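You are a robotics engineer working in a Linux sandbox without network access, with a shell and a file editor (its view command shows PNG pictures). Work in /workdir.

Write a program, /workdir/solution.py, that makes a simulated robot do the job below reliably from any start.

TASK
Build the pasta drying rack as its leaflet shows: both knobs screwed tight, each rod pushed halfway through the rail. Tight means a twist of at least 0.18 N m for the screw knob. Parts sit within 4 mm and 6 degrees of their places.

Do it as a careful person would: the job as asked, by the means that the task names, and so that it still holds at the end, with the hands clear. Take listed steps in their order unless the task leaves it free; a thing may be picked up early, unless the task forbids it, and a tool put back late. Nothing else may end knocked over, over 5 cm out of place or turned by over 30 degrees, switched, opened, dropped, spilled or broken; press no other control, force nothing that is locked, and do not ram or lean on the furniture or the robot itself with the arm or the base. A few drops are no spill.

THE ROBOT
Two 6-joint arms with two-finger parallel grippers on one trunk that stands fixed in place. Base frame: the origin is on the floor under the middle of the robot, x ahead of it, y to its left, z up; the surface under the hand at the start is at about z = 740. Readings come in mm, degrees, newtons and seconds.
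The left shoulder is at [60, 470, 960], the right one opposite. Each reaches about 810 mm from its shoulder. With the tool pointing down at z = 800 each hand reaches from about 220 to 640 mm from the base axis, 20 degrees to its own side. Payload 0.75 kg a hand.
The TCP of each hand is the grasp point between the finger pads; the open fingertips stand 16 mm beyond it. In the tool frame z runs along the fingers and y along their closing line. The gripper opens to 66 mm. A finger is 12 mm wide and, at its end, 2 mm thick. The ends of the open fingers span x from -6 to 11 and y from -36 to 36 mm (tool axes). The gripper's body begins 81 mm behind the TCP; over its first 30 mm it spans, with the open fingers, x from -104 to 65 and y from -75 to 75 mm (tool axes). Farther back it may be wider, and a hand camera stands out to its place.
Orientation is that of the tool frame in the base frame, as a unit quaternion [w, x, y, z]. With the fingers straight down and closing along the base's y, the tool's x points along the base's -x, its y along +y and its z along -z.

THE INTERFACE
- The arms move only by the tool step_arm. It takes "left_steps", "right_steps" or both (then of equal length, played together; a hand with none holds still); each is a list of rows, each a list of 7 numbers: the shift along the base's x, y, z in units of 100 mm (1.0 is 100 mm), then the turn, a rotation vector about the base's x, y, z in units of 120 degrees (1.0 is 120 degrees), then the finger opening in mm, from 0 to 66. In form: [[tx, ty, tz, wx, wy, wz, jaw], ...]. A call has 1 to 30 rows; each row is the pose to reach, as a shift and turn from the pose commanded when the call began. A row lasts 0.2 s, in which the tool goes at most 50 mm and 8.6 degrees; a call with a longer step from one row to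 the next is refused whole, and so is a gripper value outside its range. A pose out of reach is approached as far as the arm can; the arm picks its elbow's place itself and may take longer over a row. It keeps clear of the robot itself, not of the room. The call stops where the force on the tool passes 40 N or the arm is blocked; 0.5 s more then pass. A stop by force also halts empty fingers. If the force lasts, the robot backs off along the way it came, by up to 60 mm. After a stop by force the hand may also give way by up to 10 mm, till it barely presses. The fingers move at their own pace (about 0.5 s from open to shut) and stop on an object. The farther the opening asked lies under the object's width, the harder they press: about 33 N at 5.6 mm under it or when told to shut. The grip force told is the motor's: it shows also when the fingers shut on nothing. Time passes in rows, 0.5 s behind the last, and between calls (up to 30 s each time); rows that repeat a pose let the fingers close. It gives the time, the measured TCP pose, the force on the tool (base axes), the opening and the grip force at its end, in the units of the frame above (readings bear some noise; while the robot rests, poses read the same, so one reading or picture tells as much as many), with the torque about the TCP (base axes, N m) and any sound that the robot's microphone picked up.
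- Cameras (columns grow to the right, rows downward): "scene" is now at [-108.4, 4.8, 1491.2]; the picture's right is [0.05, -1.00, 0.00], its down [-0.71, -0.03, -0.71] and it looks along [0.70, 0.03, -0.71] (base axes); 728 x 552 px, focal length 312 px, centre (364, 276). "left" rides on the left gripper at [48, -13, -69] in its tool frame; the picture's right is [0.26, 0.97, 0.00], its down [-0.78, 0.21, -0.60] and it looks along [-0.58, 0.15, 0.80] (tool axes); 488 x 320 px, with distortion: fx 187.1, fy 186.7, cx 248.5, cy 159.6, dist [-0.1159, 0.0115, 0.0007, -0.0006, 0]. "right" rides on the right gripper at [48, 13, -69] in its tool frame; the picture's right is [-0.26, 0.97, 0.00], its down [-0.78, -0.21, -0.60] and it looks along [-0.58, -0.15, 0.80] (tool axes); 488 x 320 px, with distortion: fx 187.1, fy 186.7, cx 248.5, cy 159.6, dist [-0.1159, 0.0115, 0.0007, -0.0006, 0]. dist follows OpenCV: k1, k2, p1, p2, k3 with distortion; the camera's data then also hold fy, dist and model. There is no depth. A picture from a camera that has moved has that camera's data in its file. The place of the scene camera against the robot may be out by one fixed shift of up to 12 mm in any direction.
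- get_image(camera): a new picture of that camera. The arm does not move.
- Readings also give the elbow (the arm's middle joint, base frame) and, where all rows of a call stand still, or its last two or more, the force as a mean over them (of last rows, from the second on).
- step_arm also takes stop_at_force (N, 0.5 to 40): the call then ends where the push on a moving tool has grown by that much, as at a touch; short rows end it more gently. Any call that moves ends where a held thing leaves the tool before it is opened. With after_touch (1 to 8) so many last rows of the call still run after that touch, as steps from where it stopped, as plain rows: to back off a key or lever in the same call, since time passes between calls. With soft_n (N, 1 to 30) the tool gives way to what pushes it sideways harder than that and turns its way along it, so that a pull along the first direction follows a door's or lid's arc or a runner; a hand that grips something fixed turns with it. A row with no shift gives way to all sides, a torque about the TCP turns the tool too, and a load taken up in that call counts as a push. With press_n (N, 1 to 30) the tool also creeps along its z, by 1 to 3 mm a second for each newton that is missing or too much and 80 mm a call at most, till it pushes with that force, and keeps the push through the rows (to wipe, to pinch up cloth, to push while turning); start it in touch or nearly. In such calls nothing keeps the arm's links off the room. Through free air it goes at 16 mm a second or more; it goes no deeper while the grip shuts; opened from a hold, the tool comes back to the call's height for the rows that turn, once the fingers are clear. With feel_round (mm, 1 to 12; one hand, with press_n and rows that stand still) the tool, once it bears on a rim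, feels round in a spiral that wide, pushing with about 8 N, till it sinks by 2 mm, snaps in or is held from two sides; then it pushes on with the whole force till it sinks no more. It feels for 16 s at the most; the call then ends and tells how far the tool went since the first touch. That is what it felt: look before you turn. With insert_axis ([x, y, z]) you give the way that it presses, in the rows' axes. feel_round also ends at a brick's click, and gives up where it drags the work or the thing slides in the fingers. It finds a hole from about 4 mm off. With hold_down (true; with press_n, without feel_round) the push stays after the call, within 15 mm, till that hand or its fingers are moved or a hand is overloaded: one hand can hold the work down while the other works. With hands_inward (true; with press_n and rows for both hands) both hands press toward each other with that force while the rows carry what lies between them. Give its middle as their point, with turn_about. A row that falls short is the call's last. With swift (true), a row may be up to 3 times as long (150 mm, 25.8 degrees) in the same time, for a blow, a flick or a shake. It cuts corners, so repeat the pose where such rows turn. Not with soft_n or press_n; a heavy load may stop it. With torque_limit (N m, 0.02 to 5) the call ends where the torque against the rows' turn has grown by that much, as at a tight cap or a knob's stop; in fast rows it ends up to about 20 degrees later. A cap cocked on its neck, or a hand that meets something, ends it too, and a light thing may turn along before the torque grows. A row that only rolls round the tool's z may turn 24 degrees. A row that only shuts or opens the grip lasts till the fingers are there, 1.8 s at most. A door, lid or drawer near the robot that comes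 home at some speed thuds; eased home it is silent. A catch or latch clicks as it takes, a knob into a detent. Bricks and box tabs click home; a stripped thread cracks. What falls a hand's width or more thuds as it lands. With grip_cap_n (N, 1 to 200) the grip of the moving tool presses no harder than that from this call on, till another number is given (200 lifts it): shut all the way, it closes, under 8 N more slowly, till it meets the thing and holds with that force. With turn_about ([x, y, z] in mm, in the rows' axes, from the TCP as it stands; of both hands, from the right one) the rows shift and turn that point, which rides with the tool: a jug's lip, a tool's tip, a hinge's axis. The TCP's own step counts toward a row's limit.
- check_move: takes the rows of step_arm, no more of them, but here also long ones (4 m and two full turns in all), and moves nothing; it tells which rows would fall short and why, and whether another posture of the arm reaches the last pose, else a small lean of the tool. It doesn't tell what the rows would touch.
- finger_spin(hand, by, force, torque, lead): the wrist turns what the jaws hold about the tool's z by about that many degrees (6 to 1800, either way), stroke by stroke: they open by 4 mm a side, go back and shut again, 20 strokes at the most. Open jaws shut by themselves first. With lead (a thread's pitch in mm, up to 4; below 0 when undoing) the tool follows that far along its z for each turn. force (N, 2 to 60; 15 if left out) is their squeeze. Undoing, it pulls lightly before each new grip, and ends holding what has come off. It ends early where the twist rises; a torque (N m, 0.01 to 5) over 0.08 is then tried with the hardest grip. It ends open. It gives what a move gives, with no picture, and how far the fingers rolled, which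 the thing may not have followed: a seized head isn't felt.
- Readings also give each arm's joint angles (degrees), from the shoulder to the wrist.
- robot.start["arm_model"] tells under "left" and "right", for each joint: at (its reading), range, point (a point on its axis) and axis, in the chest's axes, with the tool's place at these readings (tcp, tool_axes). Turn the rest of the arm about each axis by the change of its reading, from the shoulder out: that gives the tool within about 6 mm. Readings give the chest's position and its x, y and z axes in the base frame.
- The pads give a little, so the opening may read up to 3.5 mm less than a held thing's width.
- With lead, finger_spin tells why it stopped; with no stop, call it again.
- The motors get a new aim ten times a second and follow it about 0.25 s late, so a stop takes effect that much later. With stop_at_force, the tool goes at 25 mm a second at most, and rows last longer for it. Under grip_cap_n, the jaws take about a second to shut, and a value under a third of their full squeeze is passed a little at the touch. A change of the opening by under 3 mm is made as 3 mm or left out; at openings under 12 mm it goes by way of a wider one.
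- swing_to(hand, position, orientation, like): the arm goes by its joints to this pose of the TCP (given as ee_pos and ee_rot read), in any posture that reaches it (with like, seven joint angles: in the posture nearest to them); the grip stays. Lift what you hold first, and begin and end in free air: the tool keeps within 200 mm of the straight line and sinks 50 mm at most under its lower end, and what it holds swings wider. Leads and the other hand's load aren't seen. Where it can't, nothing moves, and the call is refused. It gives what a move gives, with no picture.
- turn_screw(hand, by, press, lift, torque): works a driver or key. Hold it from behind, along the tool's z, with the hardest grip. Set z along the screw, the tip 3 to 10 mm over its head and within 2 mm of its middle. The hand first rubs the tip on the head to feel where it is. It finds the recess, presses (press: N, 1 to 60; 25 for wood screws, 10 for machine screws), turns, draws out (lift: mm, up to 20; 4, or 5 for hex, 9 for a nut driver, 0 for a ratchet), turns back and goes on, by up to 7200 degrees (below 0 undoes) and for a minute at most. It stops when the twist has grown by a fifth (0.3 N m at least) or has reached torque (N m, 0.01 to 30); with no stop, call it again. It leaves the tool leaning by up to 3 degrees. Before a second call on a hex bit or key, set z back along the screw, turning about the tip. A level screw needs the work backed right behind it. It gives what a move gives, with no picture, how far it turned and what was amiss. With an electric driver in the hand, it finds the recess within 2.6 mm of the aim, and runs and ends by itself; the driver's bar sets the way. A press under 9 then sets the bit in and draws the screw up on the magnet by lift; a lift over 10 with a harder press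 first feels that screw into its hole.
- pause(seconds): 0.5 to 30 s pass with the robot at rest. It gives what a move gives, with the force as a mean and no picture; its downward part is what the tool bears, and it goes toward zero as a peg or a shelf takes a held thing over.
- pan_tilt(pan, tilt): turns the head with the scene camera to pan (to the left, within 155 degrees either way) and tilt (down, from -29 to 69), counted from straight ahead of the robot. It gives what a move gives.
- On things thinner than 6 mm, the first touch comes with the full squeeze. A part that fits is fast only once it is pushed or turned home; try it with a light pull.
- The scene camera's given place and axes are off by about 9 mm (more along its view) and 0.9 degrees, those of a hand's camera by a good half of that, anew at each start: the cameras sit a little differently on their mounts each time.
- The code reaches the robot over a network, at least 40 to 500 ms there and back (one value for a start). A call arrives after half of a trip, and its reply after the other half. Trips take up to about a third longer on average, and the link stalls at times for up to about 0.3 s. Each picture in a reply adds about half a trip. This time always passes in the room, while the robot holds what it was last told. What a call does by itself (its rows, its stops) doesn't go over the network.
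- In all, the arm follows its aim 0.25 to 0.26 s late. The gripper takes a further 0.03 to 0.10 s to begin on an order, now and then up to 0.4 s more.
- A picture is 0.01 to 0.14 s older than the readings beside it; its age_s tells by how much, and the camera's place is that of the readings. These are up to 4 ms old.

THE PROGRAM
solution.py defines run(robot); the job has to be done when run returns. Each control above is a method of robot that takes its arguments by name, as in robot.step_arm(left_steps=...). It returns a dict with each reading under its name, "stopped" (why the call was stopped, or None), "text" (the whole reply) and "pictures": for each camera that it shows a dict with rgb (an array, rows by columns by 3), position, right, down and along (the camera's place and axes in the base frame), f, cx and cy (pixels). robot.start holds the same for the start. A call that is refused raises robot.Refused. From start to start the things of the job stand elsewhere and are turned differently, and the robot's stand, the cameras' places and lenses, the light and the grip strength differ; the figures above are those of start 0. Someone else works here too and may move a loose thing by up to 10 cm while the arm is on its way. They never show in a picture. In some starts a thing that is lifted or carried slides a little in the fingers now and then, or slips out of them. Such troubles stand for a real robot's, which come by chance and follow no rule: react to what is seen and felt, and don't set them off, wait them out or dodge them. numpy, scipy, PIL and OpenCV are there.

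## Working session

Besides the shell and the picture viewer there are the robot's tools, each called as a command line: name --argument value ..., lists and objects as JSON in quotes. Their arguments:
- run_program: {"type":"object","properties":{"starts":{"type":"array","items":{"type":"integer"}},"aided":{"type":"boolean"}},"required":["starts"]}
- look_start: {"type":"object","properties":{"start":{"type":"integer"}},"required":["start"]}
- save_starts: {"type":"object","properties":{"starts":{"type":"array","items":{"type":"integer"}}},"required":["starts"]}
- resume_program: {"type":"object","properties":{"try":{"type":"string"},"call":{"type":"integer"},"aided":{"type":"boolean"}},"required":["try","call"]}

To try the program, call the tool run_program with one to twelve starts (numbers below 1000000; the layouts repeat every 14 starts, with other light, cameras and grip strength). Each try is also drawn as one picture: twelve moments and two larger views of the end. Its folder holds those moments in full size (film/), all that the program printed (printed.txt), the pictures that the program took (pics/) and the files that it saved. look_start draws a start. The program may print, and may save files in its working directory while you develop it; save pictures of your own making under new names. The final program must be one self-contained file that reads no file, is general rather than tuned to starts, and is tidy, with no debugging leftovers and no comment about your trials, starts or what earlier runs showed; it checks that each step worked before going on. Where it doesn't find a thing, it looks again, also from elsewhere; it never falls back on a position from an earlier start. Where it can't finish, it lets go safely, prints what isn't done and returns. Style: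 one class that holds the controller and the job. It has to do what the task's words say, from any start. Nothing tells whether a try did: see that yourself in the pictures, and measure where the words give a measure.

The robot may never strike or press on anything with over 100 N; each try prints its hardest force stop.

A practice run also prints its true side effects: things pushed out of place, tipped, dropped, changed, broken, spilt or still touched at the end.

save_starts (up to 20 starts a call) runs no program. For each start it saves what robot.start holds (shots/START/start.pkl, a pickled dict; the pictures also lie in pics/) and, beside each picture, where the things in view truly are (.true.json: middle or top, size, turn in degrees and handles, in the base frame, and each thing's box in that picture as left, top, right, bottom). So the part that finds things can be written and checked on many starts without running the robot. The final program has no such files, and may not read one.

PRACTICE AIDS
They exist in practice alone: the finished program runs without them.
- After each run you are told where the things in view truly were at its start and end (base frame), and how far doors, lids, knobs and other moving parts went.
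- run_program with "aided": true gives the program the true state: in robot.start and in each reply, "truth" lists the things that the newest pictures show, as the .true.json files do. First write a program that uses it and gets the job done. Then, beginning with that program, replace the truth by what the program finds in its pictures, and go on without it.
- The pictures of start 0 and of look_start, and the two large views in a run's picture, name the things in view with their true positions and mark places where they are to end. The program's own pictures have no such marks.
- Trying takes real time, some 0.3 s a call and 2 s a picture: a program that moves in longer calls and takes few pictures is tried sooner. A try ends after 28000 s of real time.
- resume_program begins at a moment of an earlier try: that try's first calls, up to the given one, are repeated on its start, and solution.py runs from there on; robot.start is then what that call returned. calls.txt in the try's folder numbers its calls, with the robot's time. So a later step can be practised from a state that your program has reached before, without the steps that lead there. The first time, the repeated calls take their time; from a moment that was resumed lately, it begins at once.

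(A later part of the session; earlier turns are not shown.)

View /workdir/dev/all0.png

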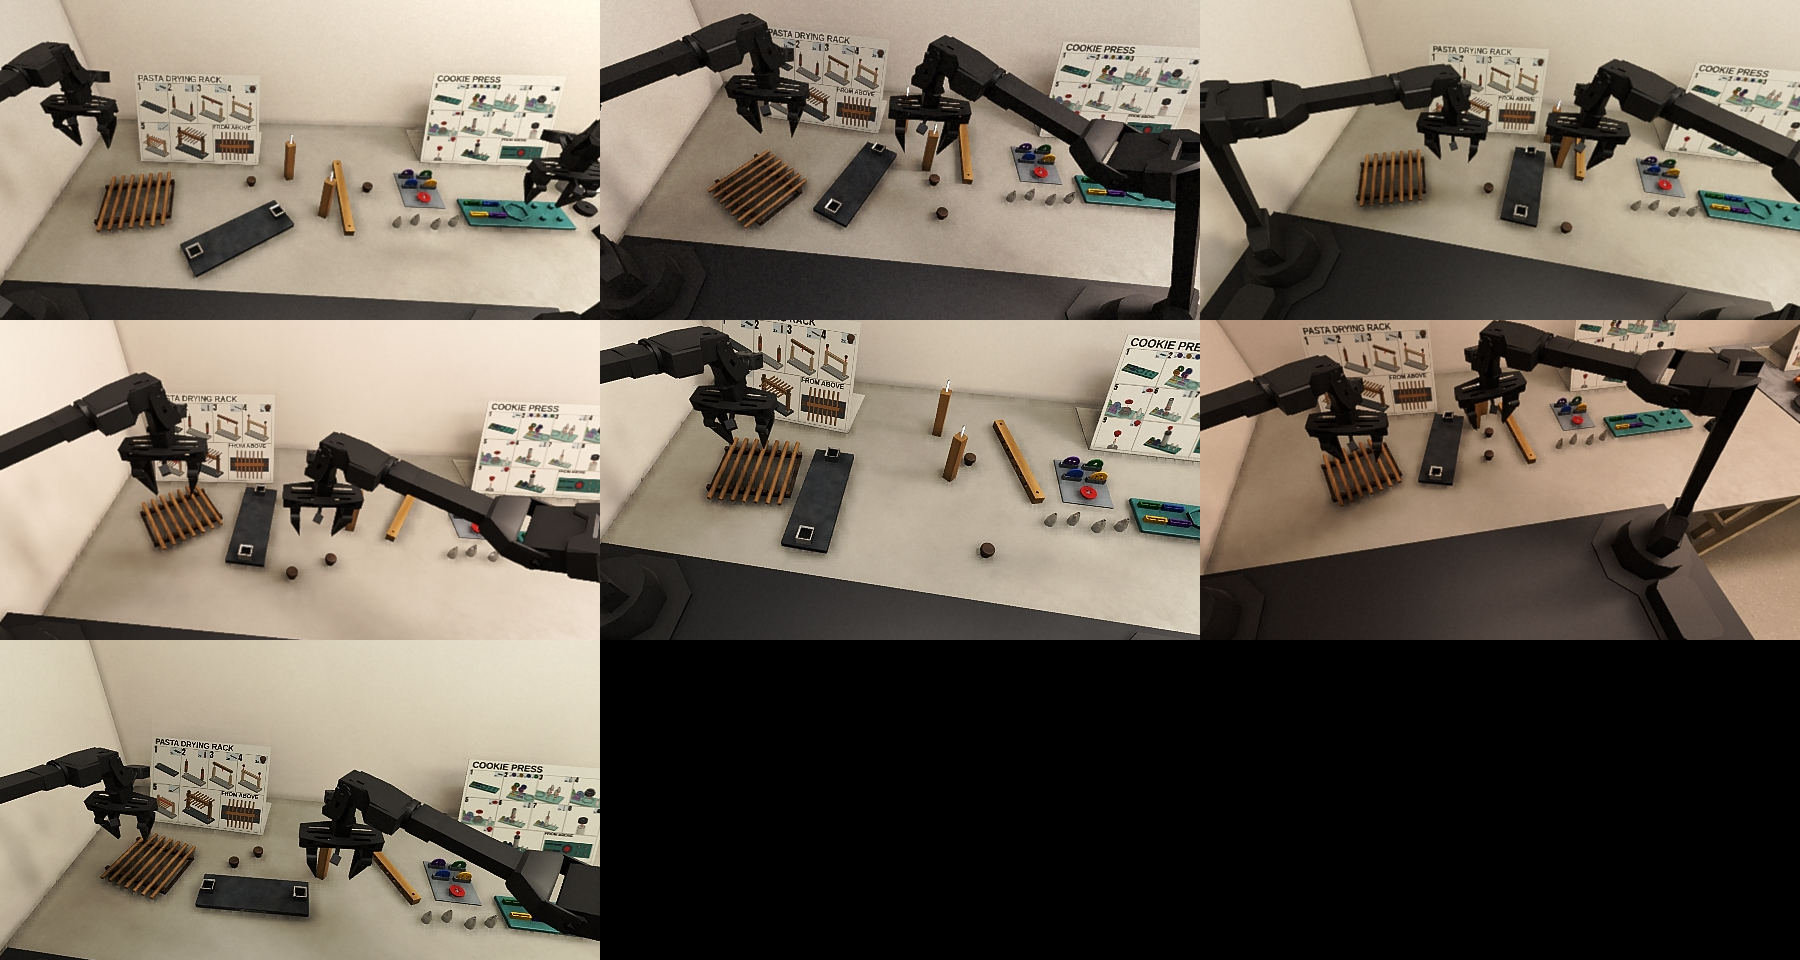

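View /workdir/dev/all1.png

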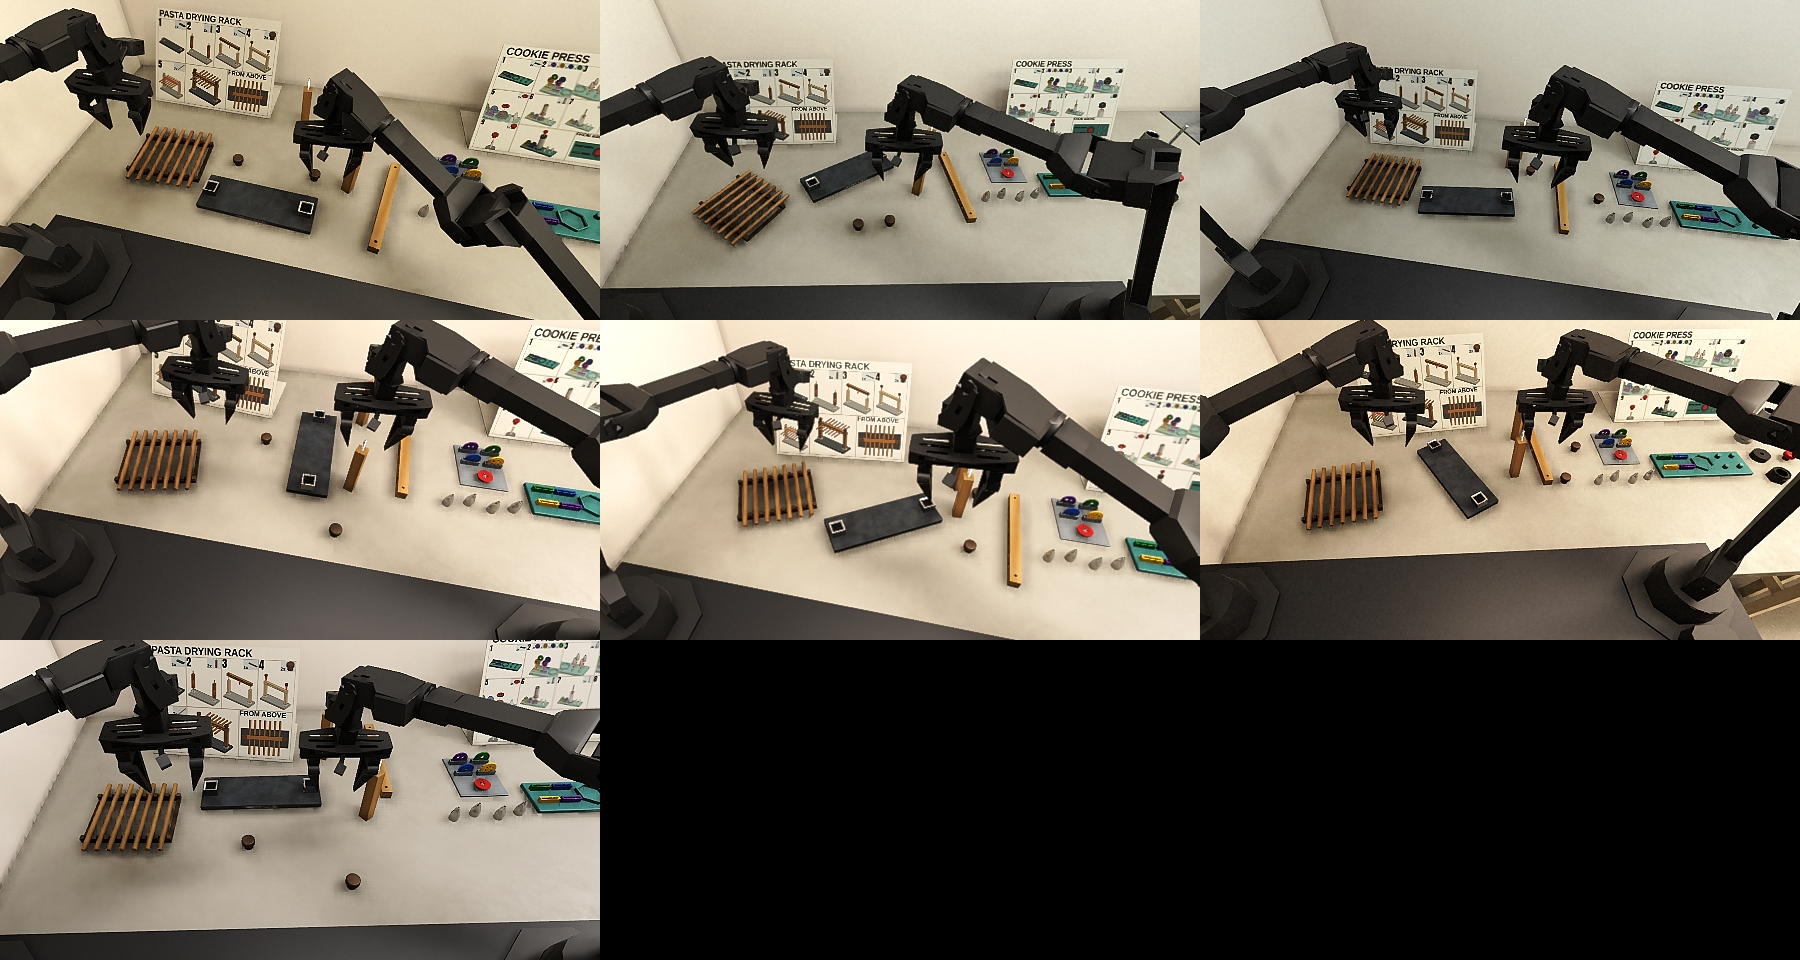

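```bash
cd /workdir; cat > dev/lib0.py <<'E'
import numpy as np, pickle
from scipy.spatial.transform import Rotation as Rot
def q2R(q): return Rot.from_quat([q[1],q[2],q[3],q[0]]).as_matrix()
def R2q(R):
    q=Rot.from_matrix(R).as_quat(); return [float(q[3]),float(q[0]),float(q[1]),float(q[2])]
def rv(v): return Rot.from_rotvec(np.radians(v)).as_matrix()
def torv(R): return np.degrees(Rot.from_matrix(R).as_rotvec())
DOWN=np.diag([-1.,1,-1])
def down(yaw=0,pitch=0): return rv([0,0,yaw])@rv([0,-pitch,0])@DOWN
class C:
    def __init__(s,robot):
        s.r=robot; s.last=robot.start
        s.cmd={h:[np.array(robot.start[h+'_ee_pos'],float),q2R(robot.start[h+'_ee_rot'])] for h in('left','right')}
        s.jaw={h:66. for h in('left','right')}
        s.log=[]
    def pose(s,h): return np.array(s.last[h+'_ee_pos']),q2R(s.last[h+'_ee_rot'])
    def move(s,h,p=None,R=None,jaw=None,step=30,rot=7,hold=0,**kw):
        p0,R0=s.cmd[h]
        p=p0 if p is None else np.array(p,float); R=R0 if R is None else R
        if jaw is not None: s.jaw[h]=jaw
        w=torv(R@R0.T); d=p-p0
        n=int(max(1,np.ceil(np.linalg.norm(d)/step),np.ceil(np.linalg.norm(w)/rot)))
        ts=list(np.arange(1,n+1)/n)+[1.]*hold; t0=0
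        while ts:
            c,ts=ts[:30],ts[30:]
            rows=[[*(d*(t-t0)/100),*(w*(t-t0)/120),s.jaw[h]] for t in c]
            s.last=s.r.step_arm(**{h+'_steps':[[float(x) for x in r] for r in rows]},**kw)
            t0=c[-1]
            if s.last['stopped']: print('STOP',s.last['text']); break
        s.cmd[h]=[p0+d*t0,rv(w*t0)@R0]
        pp,RR=s.pose(h)
        print(h,'cmd',s.cmd[h][0].round(1),'err',(pp-s.cmd[h][0]).round(1),torv(RR@s.cmd[h][1].T).round(1),'F',s.last[h+'_wrist_force'],'t',s.last['time'],list(s.last.get('pictures',{})))
        return s.last
    def pic(s,cam):
        r=s.r.get_image(camera=cam); s.log.append(r); return r
    def save(s): pickle.dump(s.log,open('log.pkl','wb'))
E
cat dev/lib0.py > solution.py; cat >> solution.py <<'E'
def run(robot):
    c=C(robot)
    print([m for m in dir(robot) if not m.startswith('_')])
    r=c.move('left',[480,330,1000],down(0,30)); print(r['text']); print(r.keys())
    r=c.pic('left'); print(r['text']); print(r.keys())
    c.move('left',[600,330,980],down(0,45)); c.pic('left')
    c.move('left',[680,400,950],down(0,45)); c.pic('left')
    c.move('left',[680,260,950],down(0,45)); c.pic('left')
    c.move('left',[490,430,900],down(0,0)); c.pic('left')
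    c.move('left',[440,430,820],down(0,0)); c.pic('left')
    c.move('left',[300,200,900],down(0,0)); c.pic('left')
    c.move('left',[290,200,820],down(0,0)); c.pic('left')
    c.move('left',[300,200,900],down(0,0))
    c.move('left',[560,80,830],down(0,0)); c.pic('left')
    c.move('left',[400,300,1050],down(0,0))
    c.move('right',[400,-300,1050],down(0,0))
    c.move('right',[450,-149,990],down(0,0));c.pic('right')
    c.move('right',[450,-330,990],down(90,0));c.pic('right')
    c.move('right',[560,-300,830],down(90,0));c.pic('right')
    c.move('right',[560,-300,790],down(90,0));c.pic('right')
    c.move('right',[400,-400,1000],down(0,0))
    r=robot.pan_tilt(pan=0,tilt=50); print(r['text']); print(r.keys())
    c.pic('scene')
    c.save()
E
```

```text
(no output)
```

run_program --starts '[0]' --aided true

```text
start 0: the program ran to its end; ended at 38 s after 32 calls; force stops 0; side effects: none; picture: runs/003_start0/film.png
truly, at the start (base frame, mm): slate base middle [381.0, 98.0, 760.0], turned 124.0 degrees; square post middle [473.0, -149.0, 832.0], turned -120.0 degrees; square post middle [626.0, -43.0, 832.0], turned -69.0 degrees; drilled rail middle [549.0, -213.0, 752.0], turned -179.0 degrees; drying rod middle [476.0, 519.0, 758.0], turned -80.0 degrees; drying rod middle [481.0, 489.0, 758.0], turned -80.0 degrees; drying rod middle [487.0, 460.0, 758.0], turned -80.0 degrees; drying rod middle [492.0, 430.0, 758.0], turned -80.0 degrees; drying rod middle [497.0, 401.0, 758.0], turned -80.0 degrees; drying rod middle [502.0, 371.0, 758.0], turned -80.0 degrees; drying rod middle [508.0, 342.0, 758.0], turned -80.0 degrees; screw knob middle [580.0, -296.0, 754.0], turned -12.0 degrees; screw knob middle [588.0,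 80.0, 754.0], turned 60.0 degrees; icing nozzle middle [457.0, -525.0, 760.0], turned -90.0 degrees; cookie press caddy middle [500.0, -720.0, 754.0], turned -90.0 degrees; icing nozzle middle [445.0, -470.0, 760.0], turned -90.0 degrees
truly, at the end (base frame, mm): slate base middle [381.0, 98.0, 760.0], turned 124.0 degrees; square post middle [473.0, -149.0, 832.0], turned -120.0 degrees; square post middle [626.0, -43.0, 832.0], turned -69.0 degrees; drilled rail middle [549.0, -213.0, 752.0], turned -179.0 degrees; drying rod middle [476.0, 519.0, 758.0], turned -80.0 degrees; drying rod middle [481.0, 489.0, 758.0], turned -80.0 degrees; drying rod middle [487.0, 460.0, 758.0], turned -80.0 degrees; drying rod middle [492.0, 430.0, 758.0], turned -80.0 degrees; drying rod middle [497.0, 401.0, 758.0], turned -80.0 degrees; drying rod middle [502.0, 371.0, 758.0], turned -80.0 degrees; drying rod middle [508.0, 342.0, 758.0], turned -80.0 degrees; screw knob middle [578.0, -297.0, 754.0], turned -13.0 degrees; screw knob middle [588.0, 80.0, 754.0], turned 60.0 degrees; icing nozzle middle [457.0, -415.0, 760.0], turned -90.0 degrees; icing nozzle middle [445.0, -360.0, 760.0], turned -90.0 degrees; icing nozzle middle [445.0, -470.0, 760.0], turned -90.0 degrees
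t cmd [680. 260. 950.] err [-3.4  2.7 -5. ] [ 0.3  0.4 -0. ] F [-8.8, 5.0, -0.1] t 6.7 []
left cmd [490. 430. 900.] err [-0.6 -1.3 -9.7] [ 0.1  0.7 -0.1] F [9.4, -0.7, -1.5] t 9.2 []
left cmd [440. 430. 820.] err [-3.5  1.1 -2.7] [ 0.   0.7 -0.2] F [6.0, -0.1, -1.3] t 10.8 []
left cmd [300. 200. 900.] err [-3.3  4.2 -6.4] [ 1.1  0.3 -0.1] F [-1.7, 1.7, -4.8] t 13.5 []
left cmd [290. 200. 820.] err [-0.2  0.3  7.2] [-0.1 -0.8 -0.1] F [2.1, -1.0, 3.4] t 14.9 []
left cmd [300. 200. 900.] err [-4.1  3.7 -9.8] [ 1.5  0.3 -0.2] F [-1.0, -0.1, -4.4] t 16.2 []
left cmd [560.  80. 830.] err [-24.7   9.8  44.5] [-2.1 -3.6  0. ] F [-15.2, 12.1, 8.0] t 18.9 []
left cmd [ 400.  300. 1050.] err [-24.4  11.4   1.1] [ 0.5  0.2 -0.1] F [6.2, -3.8, 2.1] t 22.1 []
right cmd [ 400. -300. 1050.] err [ 0.3 -3.6  0.1] [-0.8 -0.1  0.2] F [-6.5, -3.2, -3.8] t 25.2 []
right cmd [ 450. -149.  990.] err [-1.2 -3.4  0.9] [-0.9 -0.2  0.1] F [-9.3, -7.2, -3.5] t 27.0 []
right cmd [ 450. -330.  990.] err [  2.6   0.7 -10.9] [-0.2  1.8 -0.3] F [9.9, 3.5, 1.0] t 30.3 []
right cmd [ 560. -300.  830.] err [-4.  -1.5 -0.3] [ 0.3  0.6 -0.2] F [-9.3, -3.1, 0.8] t 32.6 []
right cmd [ 560. -300.  790.] err [ 0.2 -1.   3.4] [ 0.5 -0.  -0.2] F [1.6, 1.0, 2.9] t 33.7 []
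right cmd [ 400. -400. 1000.] err [ 2.8  0.3 -6.1] [-0.8  0.6  0.2] F [8.3, 3.1, 0.3] t 37.1 []
time: 38.2
left_ee_pos: [373.5, 313.3, 1051.7]
left_ee_rot: [-0.003, 0.0, 1.0, 0.005]
left_wrist_force: [3.4, -1.2, -0.8]
left_wrist_torque: [-0.03, -0.09, 0.01]
left_gripper_width: 66.1
left_finger_force: 0.1
left_joint angles: [26.7, -1.2, 0.0, 93.1, -0.3, 88.8, 26.7]
left_elbow: [106.9, 446.2, 1260.9]
right_ee_pos: [401.3, -400.1, 994.2]
right_ee_rot: [-0.006, -0.002, 1.0, -0.008]
right_wrist_force: [7.9, 2.2, -0.1]
right_wrist_torque: [0.07, -0.15, 0.06]
right_gripper_width: 66.1
right_finger_force: 0.1
right_joint angles: [12.0, -0.1, 0.0, 102.8, -0.7, 78.2, 11.9]
right_elbow: [117.9, -458.1, 1259.9]
chest position: [-0.0, -0.0, 960.0]
chest axes: [[1.0, 0.0, 0.0], [0.0, 1.0, 0.0], [0.0, 0.0, 1.0]]
head pan, tilt: [0.1, 50.1]
dict_keys(['stopped', 'text', 'time', 'left_ee_pos', 'left_ee_rot', 'left_wrist_force', 'left_wrist_torque', 'left_gripper_width', 'left_finger_force', 'left_joint angles', 'left_elbow', 'right_ee_pos', 'right_ee_rot', 'right_wrist_force', 'right_wrist_torque', 'right_gripper_width', 'right_finger_force', 'right_joint angles', 'right_elbow', 'chest position', 'chest axes', 'head pan, tilt', 'truth', 'pictures'])
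```

```bash
cd /workdir; ls -R runs/003_start0 | head -80; cat runs/003_start0/printed.txt; cat runs/003_start0/calls.txt | cut -c1-200
```

```text
runs/003_start0:
calls.txt
film
film.png
log.pkl
pics
printed.txt
solution.py

runs/003_start0/film:
00_0s.png
01_5s.png
02_5s.png
03_11s.png
04_16s.png
05_22s.png
06_22s.png
07_30s.png
08_37s.png
09_38s.png
10_38s.png
11_38s.png

runs/003_start0/pics:
000_left.json
000_left.png
000_right.json
000_right.png
000_scene.json
000_scene.png
002_left.json
002_left.png
004_left.json
004_left.png
006_left.json
006_left.png
009_left.json
009_left.png
011_left.json
011_left.png
014_left.json
014_left.png
016_left.json
016_left.png
018_left.json
018_left.png
022_left.json
022_left.png
027_right.json
027_right.png
030_right.json
030_right.png
032_right.json
032_right.png
034_right.json
034_right.png
038_scene.json
038_scene.png
['Refused', 'start']
left cmd [ 480.  330. 1000.] err [-0.4  1.  -0.8] [0.4 0.6 0.5] F [4.3, -1.4, 1.8] t 1.6 []
time: 1.6
left_ee_pos: [479.6, 331.0, 999.2]
left_ee_rot: [0.254, -0.003, 0.967, 0.004]
left_wrist_force: [4.3, -1.4, 1.8]
left_wrist_torque: [0.05, 0.16, 0.07]
left_gripper_width: 66.1
left_finger_force: 0.0
left_joint angles: [23.6, 0.8, 0.0, 105.8, -16.1, 47.5, 32.1]
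left_elbow: [118.0, 444.0, 1259.2]
right_ee_pos: [384.9, -626.6, 942.0]
right_ee_rot: [-0.016, 0.0, 1.0, 0.007]
right_wrist_force: [0.8, 0.1, 0.7]
right_wrist_torque: [0.03, 0.14, 0.03]
right_gripper_width: 66.1
right_finger_force: 0.1
right_joint angles: [-25.7, 5.8, 0.0, 105.9, -0.1, 70.4, -25.6]
right_elbow: [141.0, -509.0, 1252.2]
left joints allow a turn about the tool's z of: [200.0, -140.0]
chest position: [-0.0, -0.0, 960.0]
chest axes: [[1.0, 0.0, 0.0], [0.0, 1.0, 0.0], [0.0, 0.0, 1.0]]
head pan, tilt: [2.8, 45.1]
dict_keys(['stopped', 'text', 'time', 'left_ee_pos', 'left_ee_rot', 'left_wrist_force', 'left_wrist_torque', 'left_gripper_width', 'left_finger_force', 'left_joint angles', 'left_elbow', 'right_ee_pos', 'right_ee_rot', 'right_wrist_force', 'right_wrist_torque', 'right_gripper_width', 'right_finger_force', 'right_joint angles', 'right_elbow', "left joints allow a turn about the tool's z of", 'chest position', 'chest axes', 'head pan, tilt', 'truth', 'pictures'])
taken
dict_keys(['stopped', 'text', 'taken', 'truth', 'pictures'])
left cmd [600. 330. 980.] err [-5.5  0.5 -2.8] [0.5 0.6 0.1] F [-7.9, 1.8, 0.3] t 3.4 []
left cmd [680. 400. 950.] err [-4.8 -1.4 -4. ] [ 0.3  0.5 -0. ] F [-9.4, 2.0, -0.1] t 4.9 []
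left cmd [680. 260. 950.] err [-3.4  2.7 -5. ] [ 0.3  0.4 -0. ] F [-8.8, 5.0, -0.1] t 6.7 []
left cmd [490. 430. 900.] err [-0.6 -1.3 -9.7] [ 0.1  0.7 -0.1] F [9.4, -0.7, -1.5] t 9.2 []
left cmd [440. 430. 820.] err [-3.5  1.1 -2.7] [ 0.   0.7 -0.2] F [6.0, -0.1, -1.3] t 10.8 []
left cmd [300. 200. 900.] err [-3.3  4.2 -6.4] [ 1.1  0.3 -0.1] F [-1.7, 1.7, -4.8] t 13.5 []
left cmd [290. 200. 820.] err [-0.2  0.3  7.2] [-0.1 -0.8 -0.1] F [2.1, -1.0, 3.4] t 14.9 []
left cmd [300. 200. 900.] err [-4.1  3.7 -9.8] [ 1.5  0.3 -0.2] F [-1.0, -0.1, -4.4] t 16.2 []
left cmd [560.  80. 830.] err [-24.7   9.8  44.5] [-2.1 -3.6  0. ] F [-15.2, 12.1, 8.0] t 18.9 []
left cmd [ 400.  300. 1050.] err [-24.4  11.4   1.1] [ 0.5  0.2 -0.1] F [6.2, -3.8, 2.1] t 22.1 []
right cmd [ 400. -300. 1050.] err [ 0.3 -3.6  0.1] [-0.8 -0.1  0.2] F [-6.5, -3.2, -3.8] t 25.2 []
right cmd [ 450. -149.  990.] err [-1.2 -3.4  0.9] [-0.9 -0.2  0.1] F [-9.3, -7.2, -3.5] t 27.0 []
right cmd [ 450. -330.  990.] err [  2.6   0.7 -10.9] [-0.2  1.8 -0.3] F [9.9, 3.5, 1.0] t 30.3 []
right cmd [ 560. -300.  830.] err [-4.  -1.5 -0.3] [ 0.3  0.6 -0.2] F [-9.3, -3.1, 0.8] t 32.6 []
right cmd [ 560. -300.  790.] err [ 0.2 -1.   3.4] [ 0.5 -0.  -0.2] F [1.6, 1.0, 2.9] t 33.7 []
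right cmd [ 400. -400. 1000.] err [ 2.8  0.3 -6.1] [-0.8  0.6  0.2] F [8.3, 3.1, 0.3] t 37.1 []
time: 38.2
left_ee_pos: [373.5, 313.3, 1051.7]
left_ee_rot: [-0.003, 0.0, 1.0, 0.005]
left_wrist_force: [3.4, -1.2, -0.8]
left_wrist_torque: [-0.03, -0.09, 0.01]
left_gripper_width: 66.1
left_finger_force: 0.1
left_joint angles: [26.7, -1.2, 0.0, 93.1, -0.3, 88.8, 26.7]
left_elbow: [106.9, 446.2, 1260.9]
right_ee_pos: [401.3, -400.1, 994.2]
right_ee_rot: [-0.006, -0.002, 1.0, -0.008]
right_wrist_force: [7.9, 2.2, -0.1]
right_wrist_torque: [0.07, -0.15, 0.06]
right_gripper_width: 66.1
right_finger_force: 0.1
right_joint angles: [12.0, -0.1, 0.0, 102.8, -0.7, 78.2, 11.9]
right_elbow: [117.9, -458.1, 1259.9]
chest position: [-0.0, -0.0, 960.0]
chest axes: [[1.0, 0.0, 0.0], [0.0, 1.0, 0.0], [0.0, 0.0, 1.0]]
head pan, tilt: [0.1, 50.1]
dict_keys(['stopped', 'text', 'time', 'left_ee_pos', 'left_ee_rot', 'left_wrist_force', 'left_wrist_torque', 'left_gripper_width', 'left_finger_force', 'left_joint angles', 'left_elbow', 'right_ee_pos', 'right_ee_rot', 'right_wrist_force', 'right_wrist_torque', 'right_gripper_width', 'right_finger_force', 'right_joint angles', 'right_elbow', 'chest position', 'chest axes', 'head pan, tilt', 'truth', 'pictures'])
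1 1.6 s step_arm
2 1.7 s get_image
3 3.4 s step_arm
4 3.5 s get_image
5 4.9 s step_arm
6 5.0 s get_image
7 6.7 s step_arm
8 6.8 s get_image
9 9.2 s step_arm
10 9.3 s get_image
11 10.8 s step_arm
12 10.9 s get_image
13 13.5 s step_arm
14 13.6 s get_image
15 14.9 s step_arm
16 14.9 s get_image
17 16.2 s step_arm
18 18.9 s step_arm
19 19.0 s get_image
20 22.1 s step_arm
21 25.2 s step_arm
22 27.0 s step_arm
23 27.1 s get_image
24 30.3 s step_arm
25 30.5 s get_image
26 32.6 s step_arm
27 32.7 s get_image
28 33.7 s step_arm
29 33.8 s get_image
30 37.1 s step_arm
31 38.2 s pan_tilt
32 38.4 s get_image
```

View /workdir/runs/003_start0/film.png

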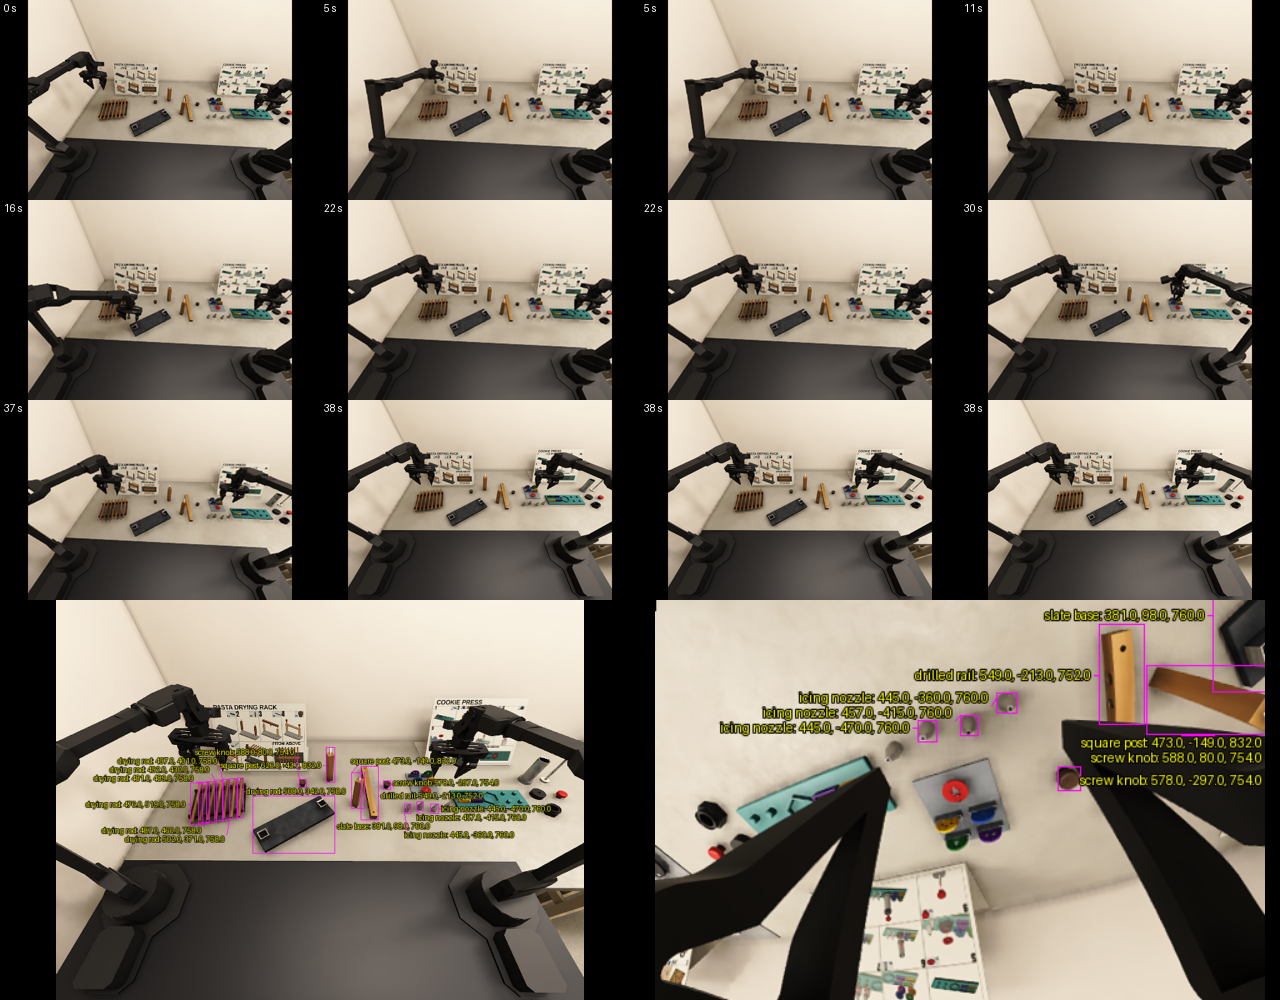

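```bash
cd /workdir; cat > dev/mont.py <<'E'
import sys,glob
from PIL import Image, ImageDraw
def mont(files,out,cols=2,scale=2,rot=False):
    ims=[Image.open(f).convert('RGB') for f in files]
    w=max(i.width for i in ims); h=max(i.height for i in ims)
    w=int(w*scale);h=int(h*scale)
    W=Image.new('RGB',(w*cols,h*((len(ims)+cols-1)//cols)))
    for k,(im,f) in enumerate(zip(ims,files)):
        if rot: im=im.rotate(180)
        im=im.resize((int(im.width*scale),int(im.height*scale)),Image.BICUBIC)
        ImageDraw.Draw(im).text((4,4),f.split('/')[-1],fill=(255,0,0))
        W.paste(im,((k%cols)*w,(k//cols)*h))
    W.save(out)
if __name__=='__main__':
    a=sys.argv[1:]
    mont(a[4:],a[0],int(a[1]),float(a[2]),a[3]=='1')
E
P=runs/003_start0/pics; python3 dev/mont.py dev/m.png 2 2 1 $P/002_left.png $P/004_left.png $P/006_left.png $P/009_left.png;  python3 dev/mont.py dev/m2.png 2 2 1 $P/011_left.png $P/014_left.png $P/016_left.png $P/018_left.png; python3 dev/mont.py dev/m3.png 2 2 1 $P/027_right.png $P/030_right.png $P/032_right.png $P/034_right.png
```

```text
(no output)
```

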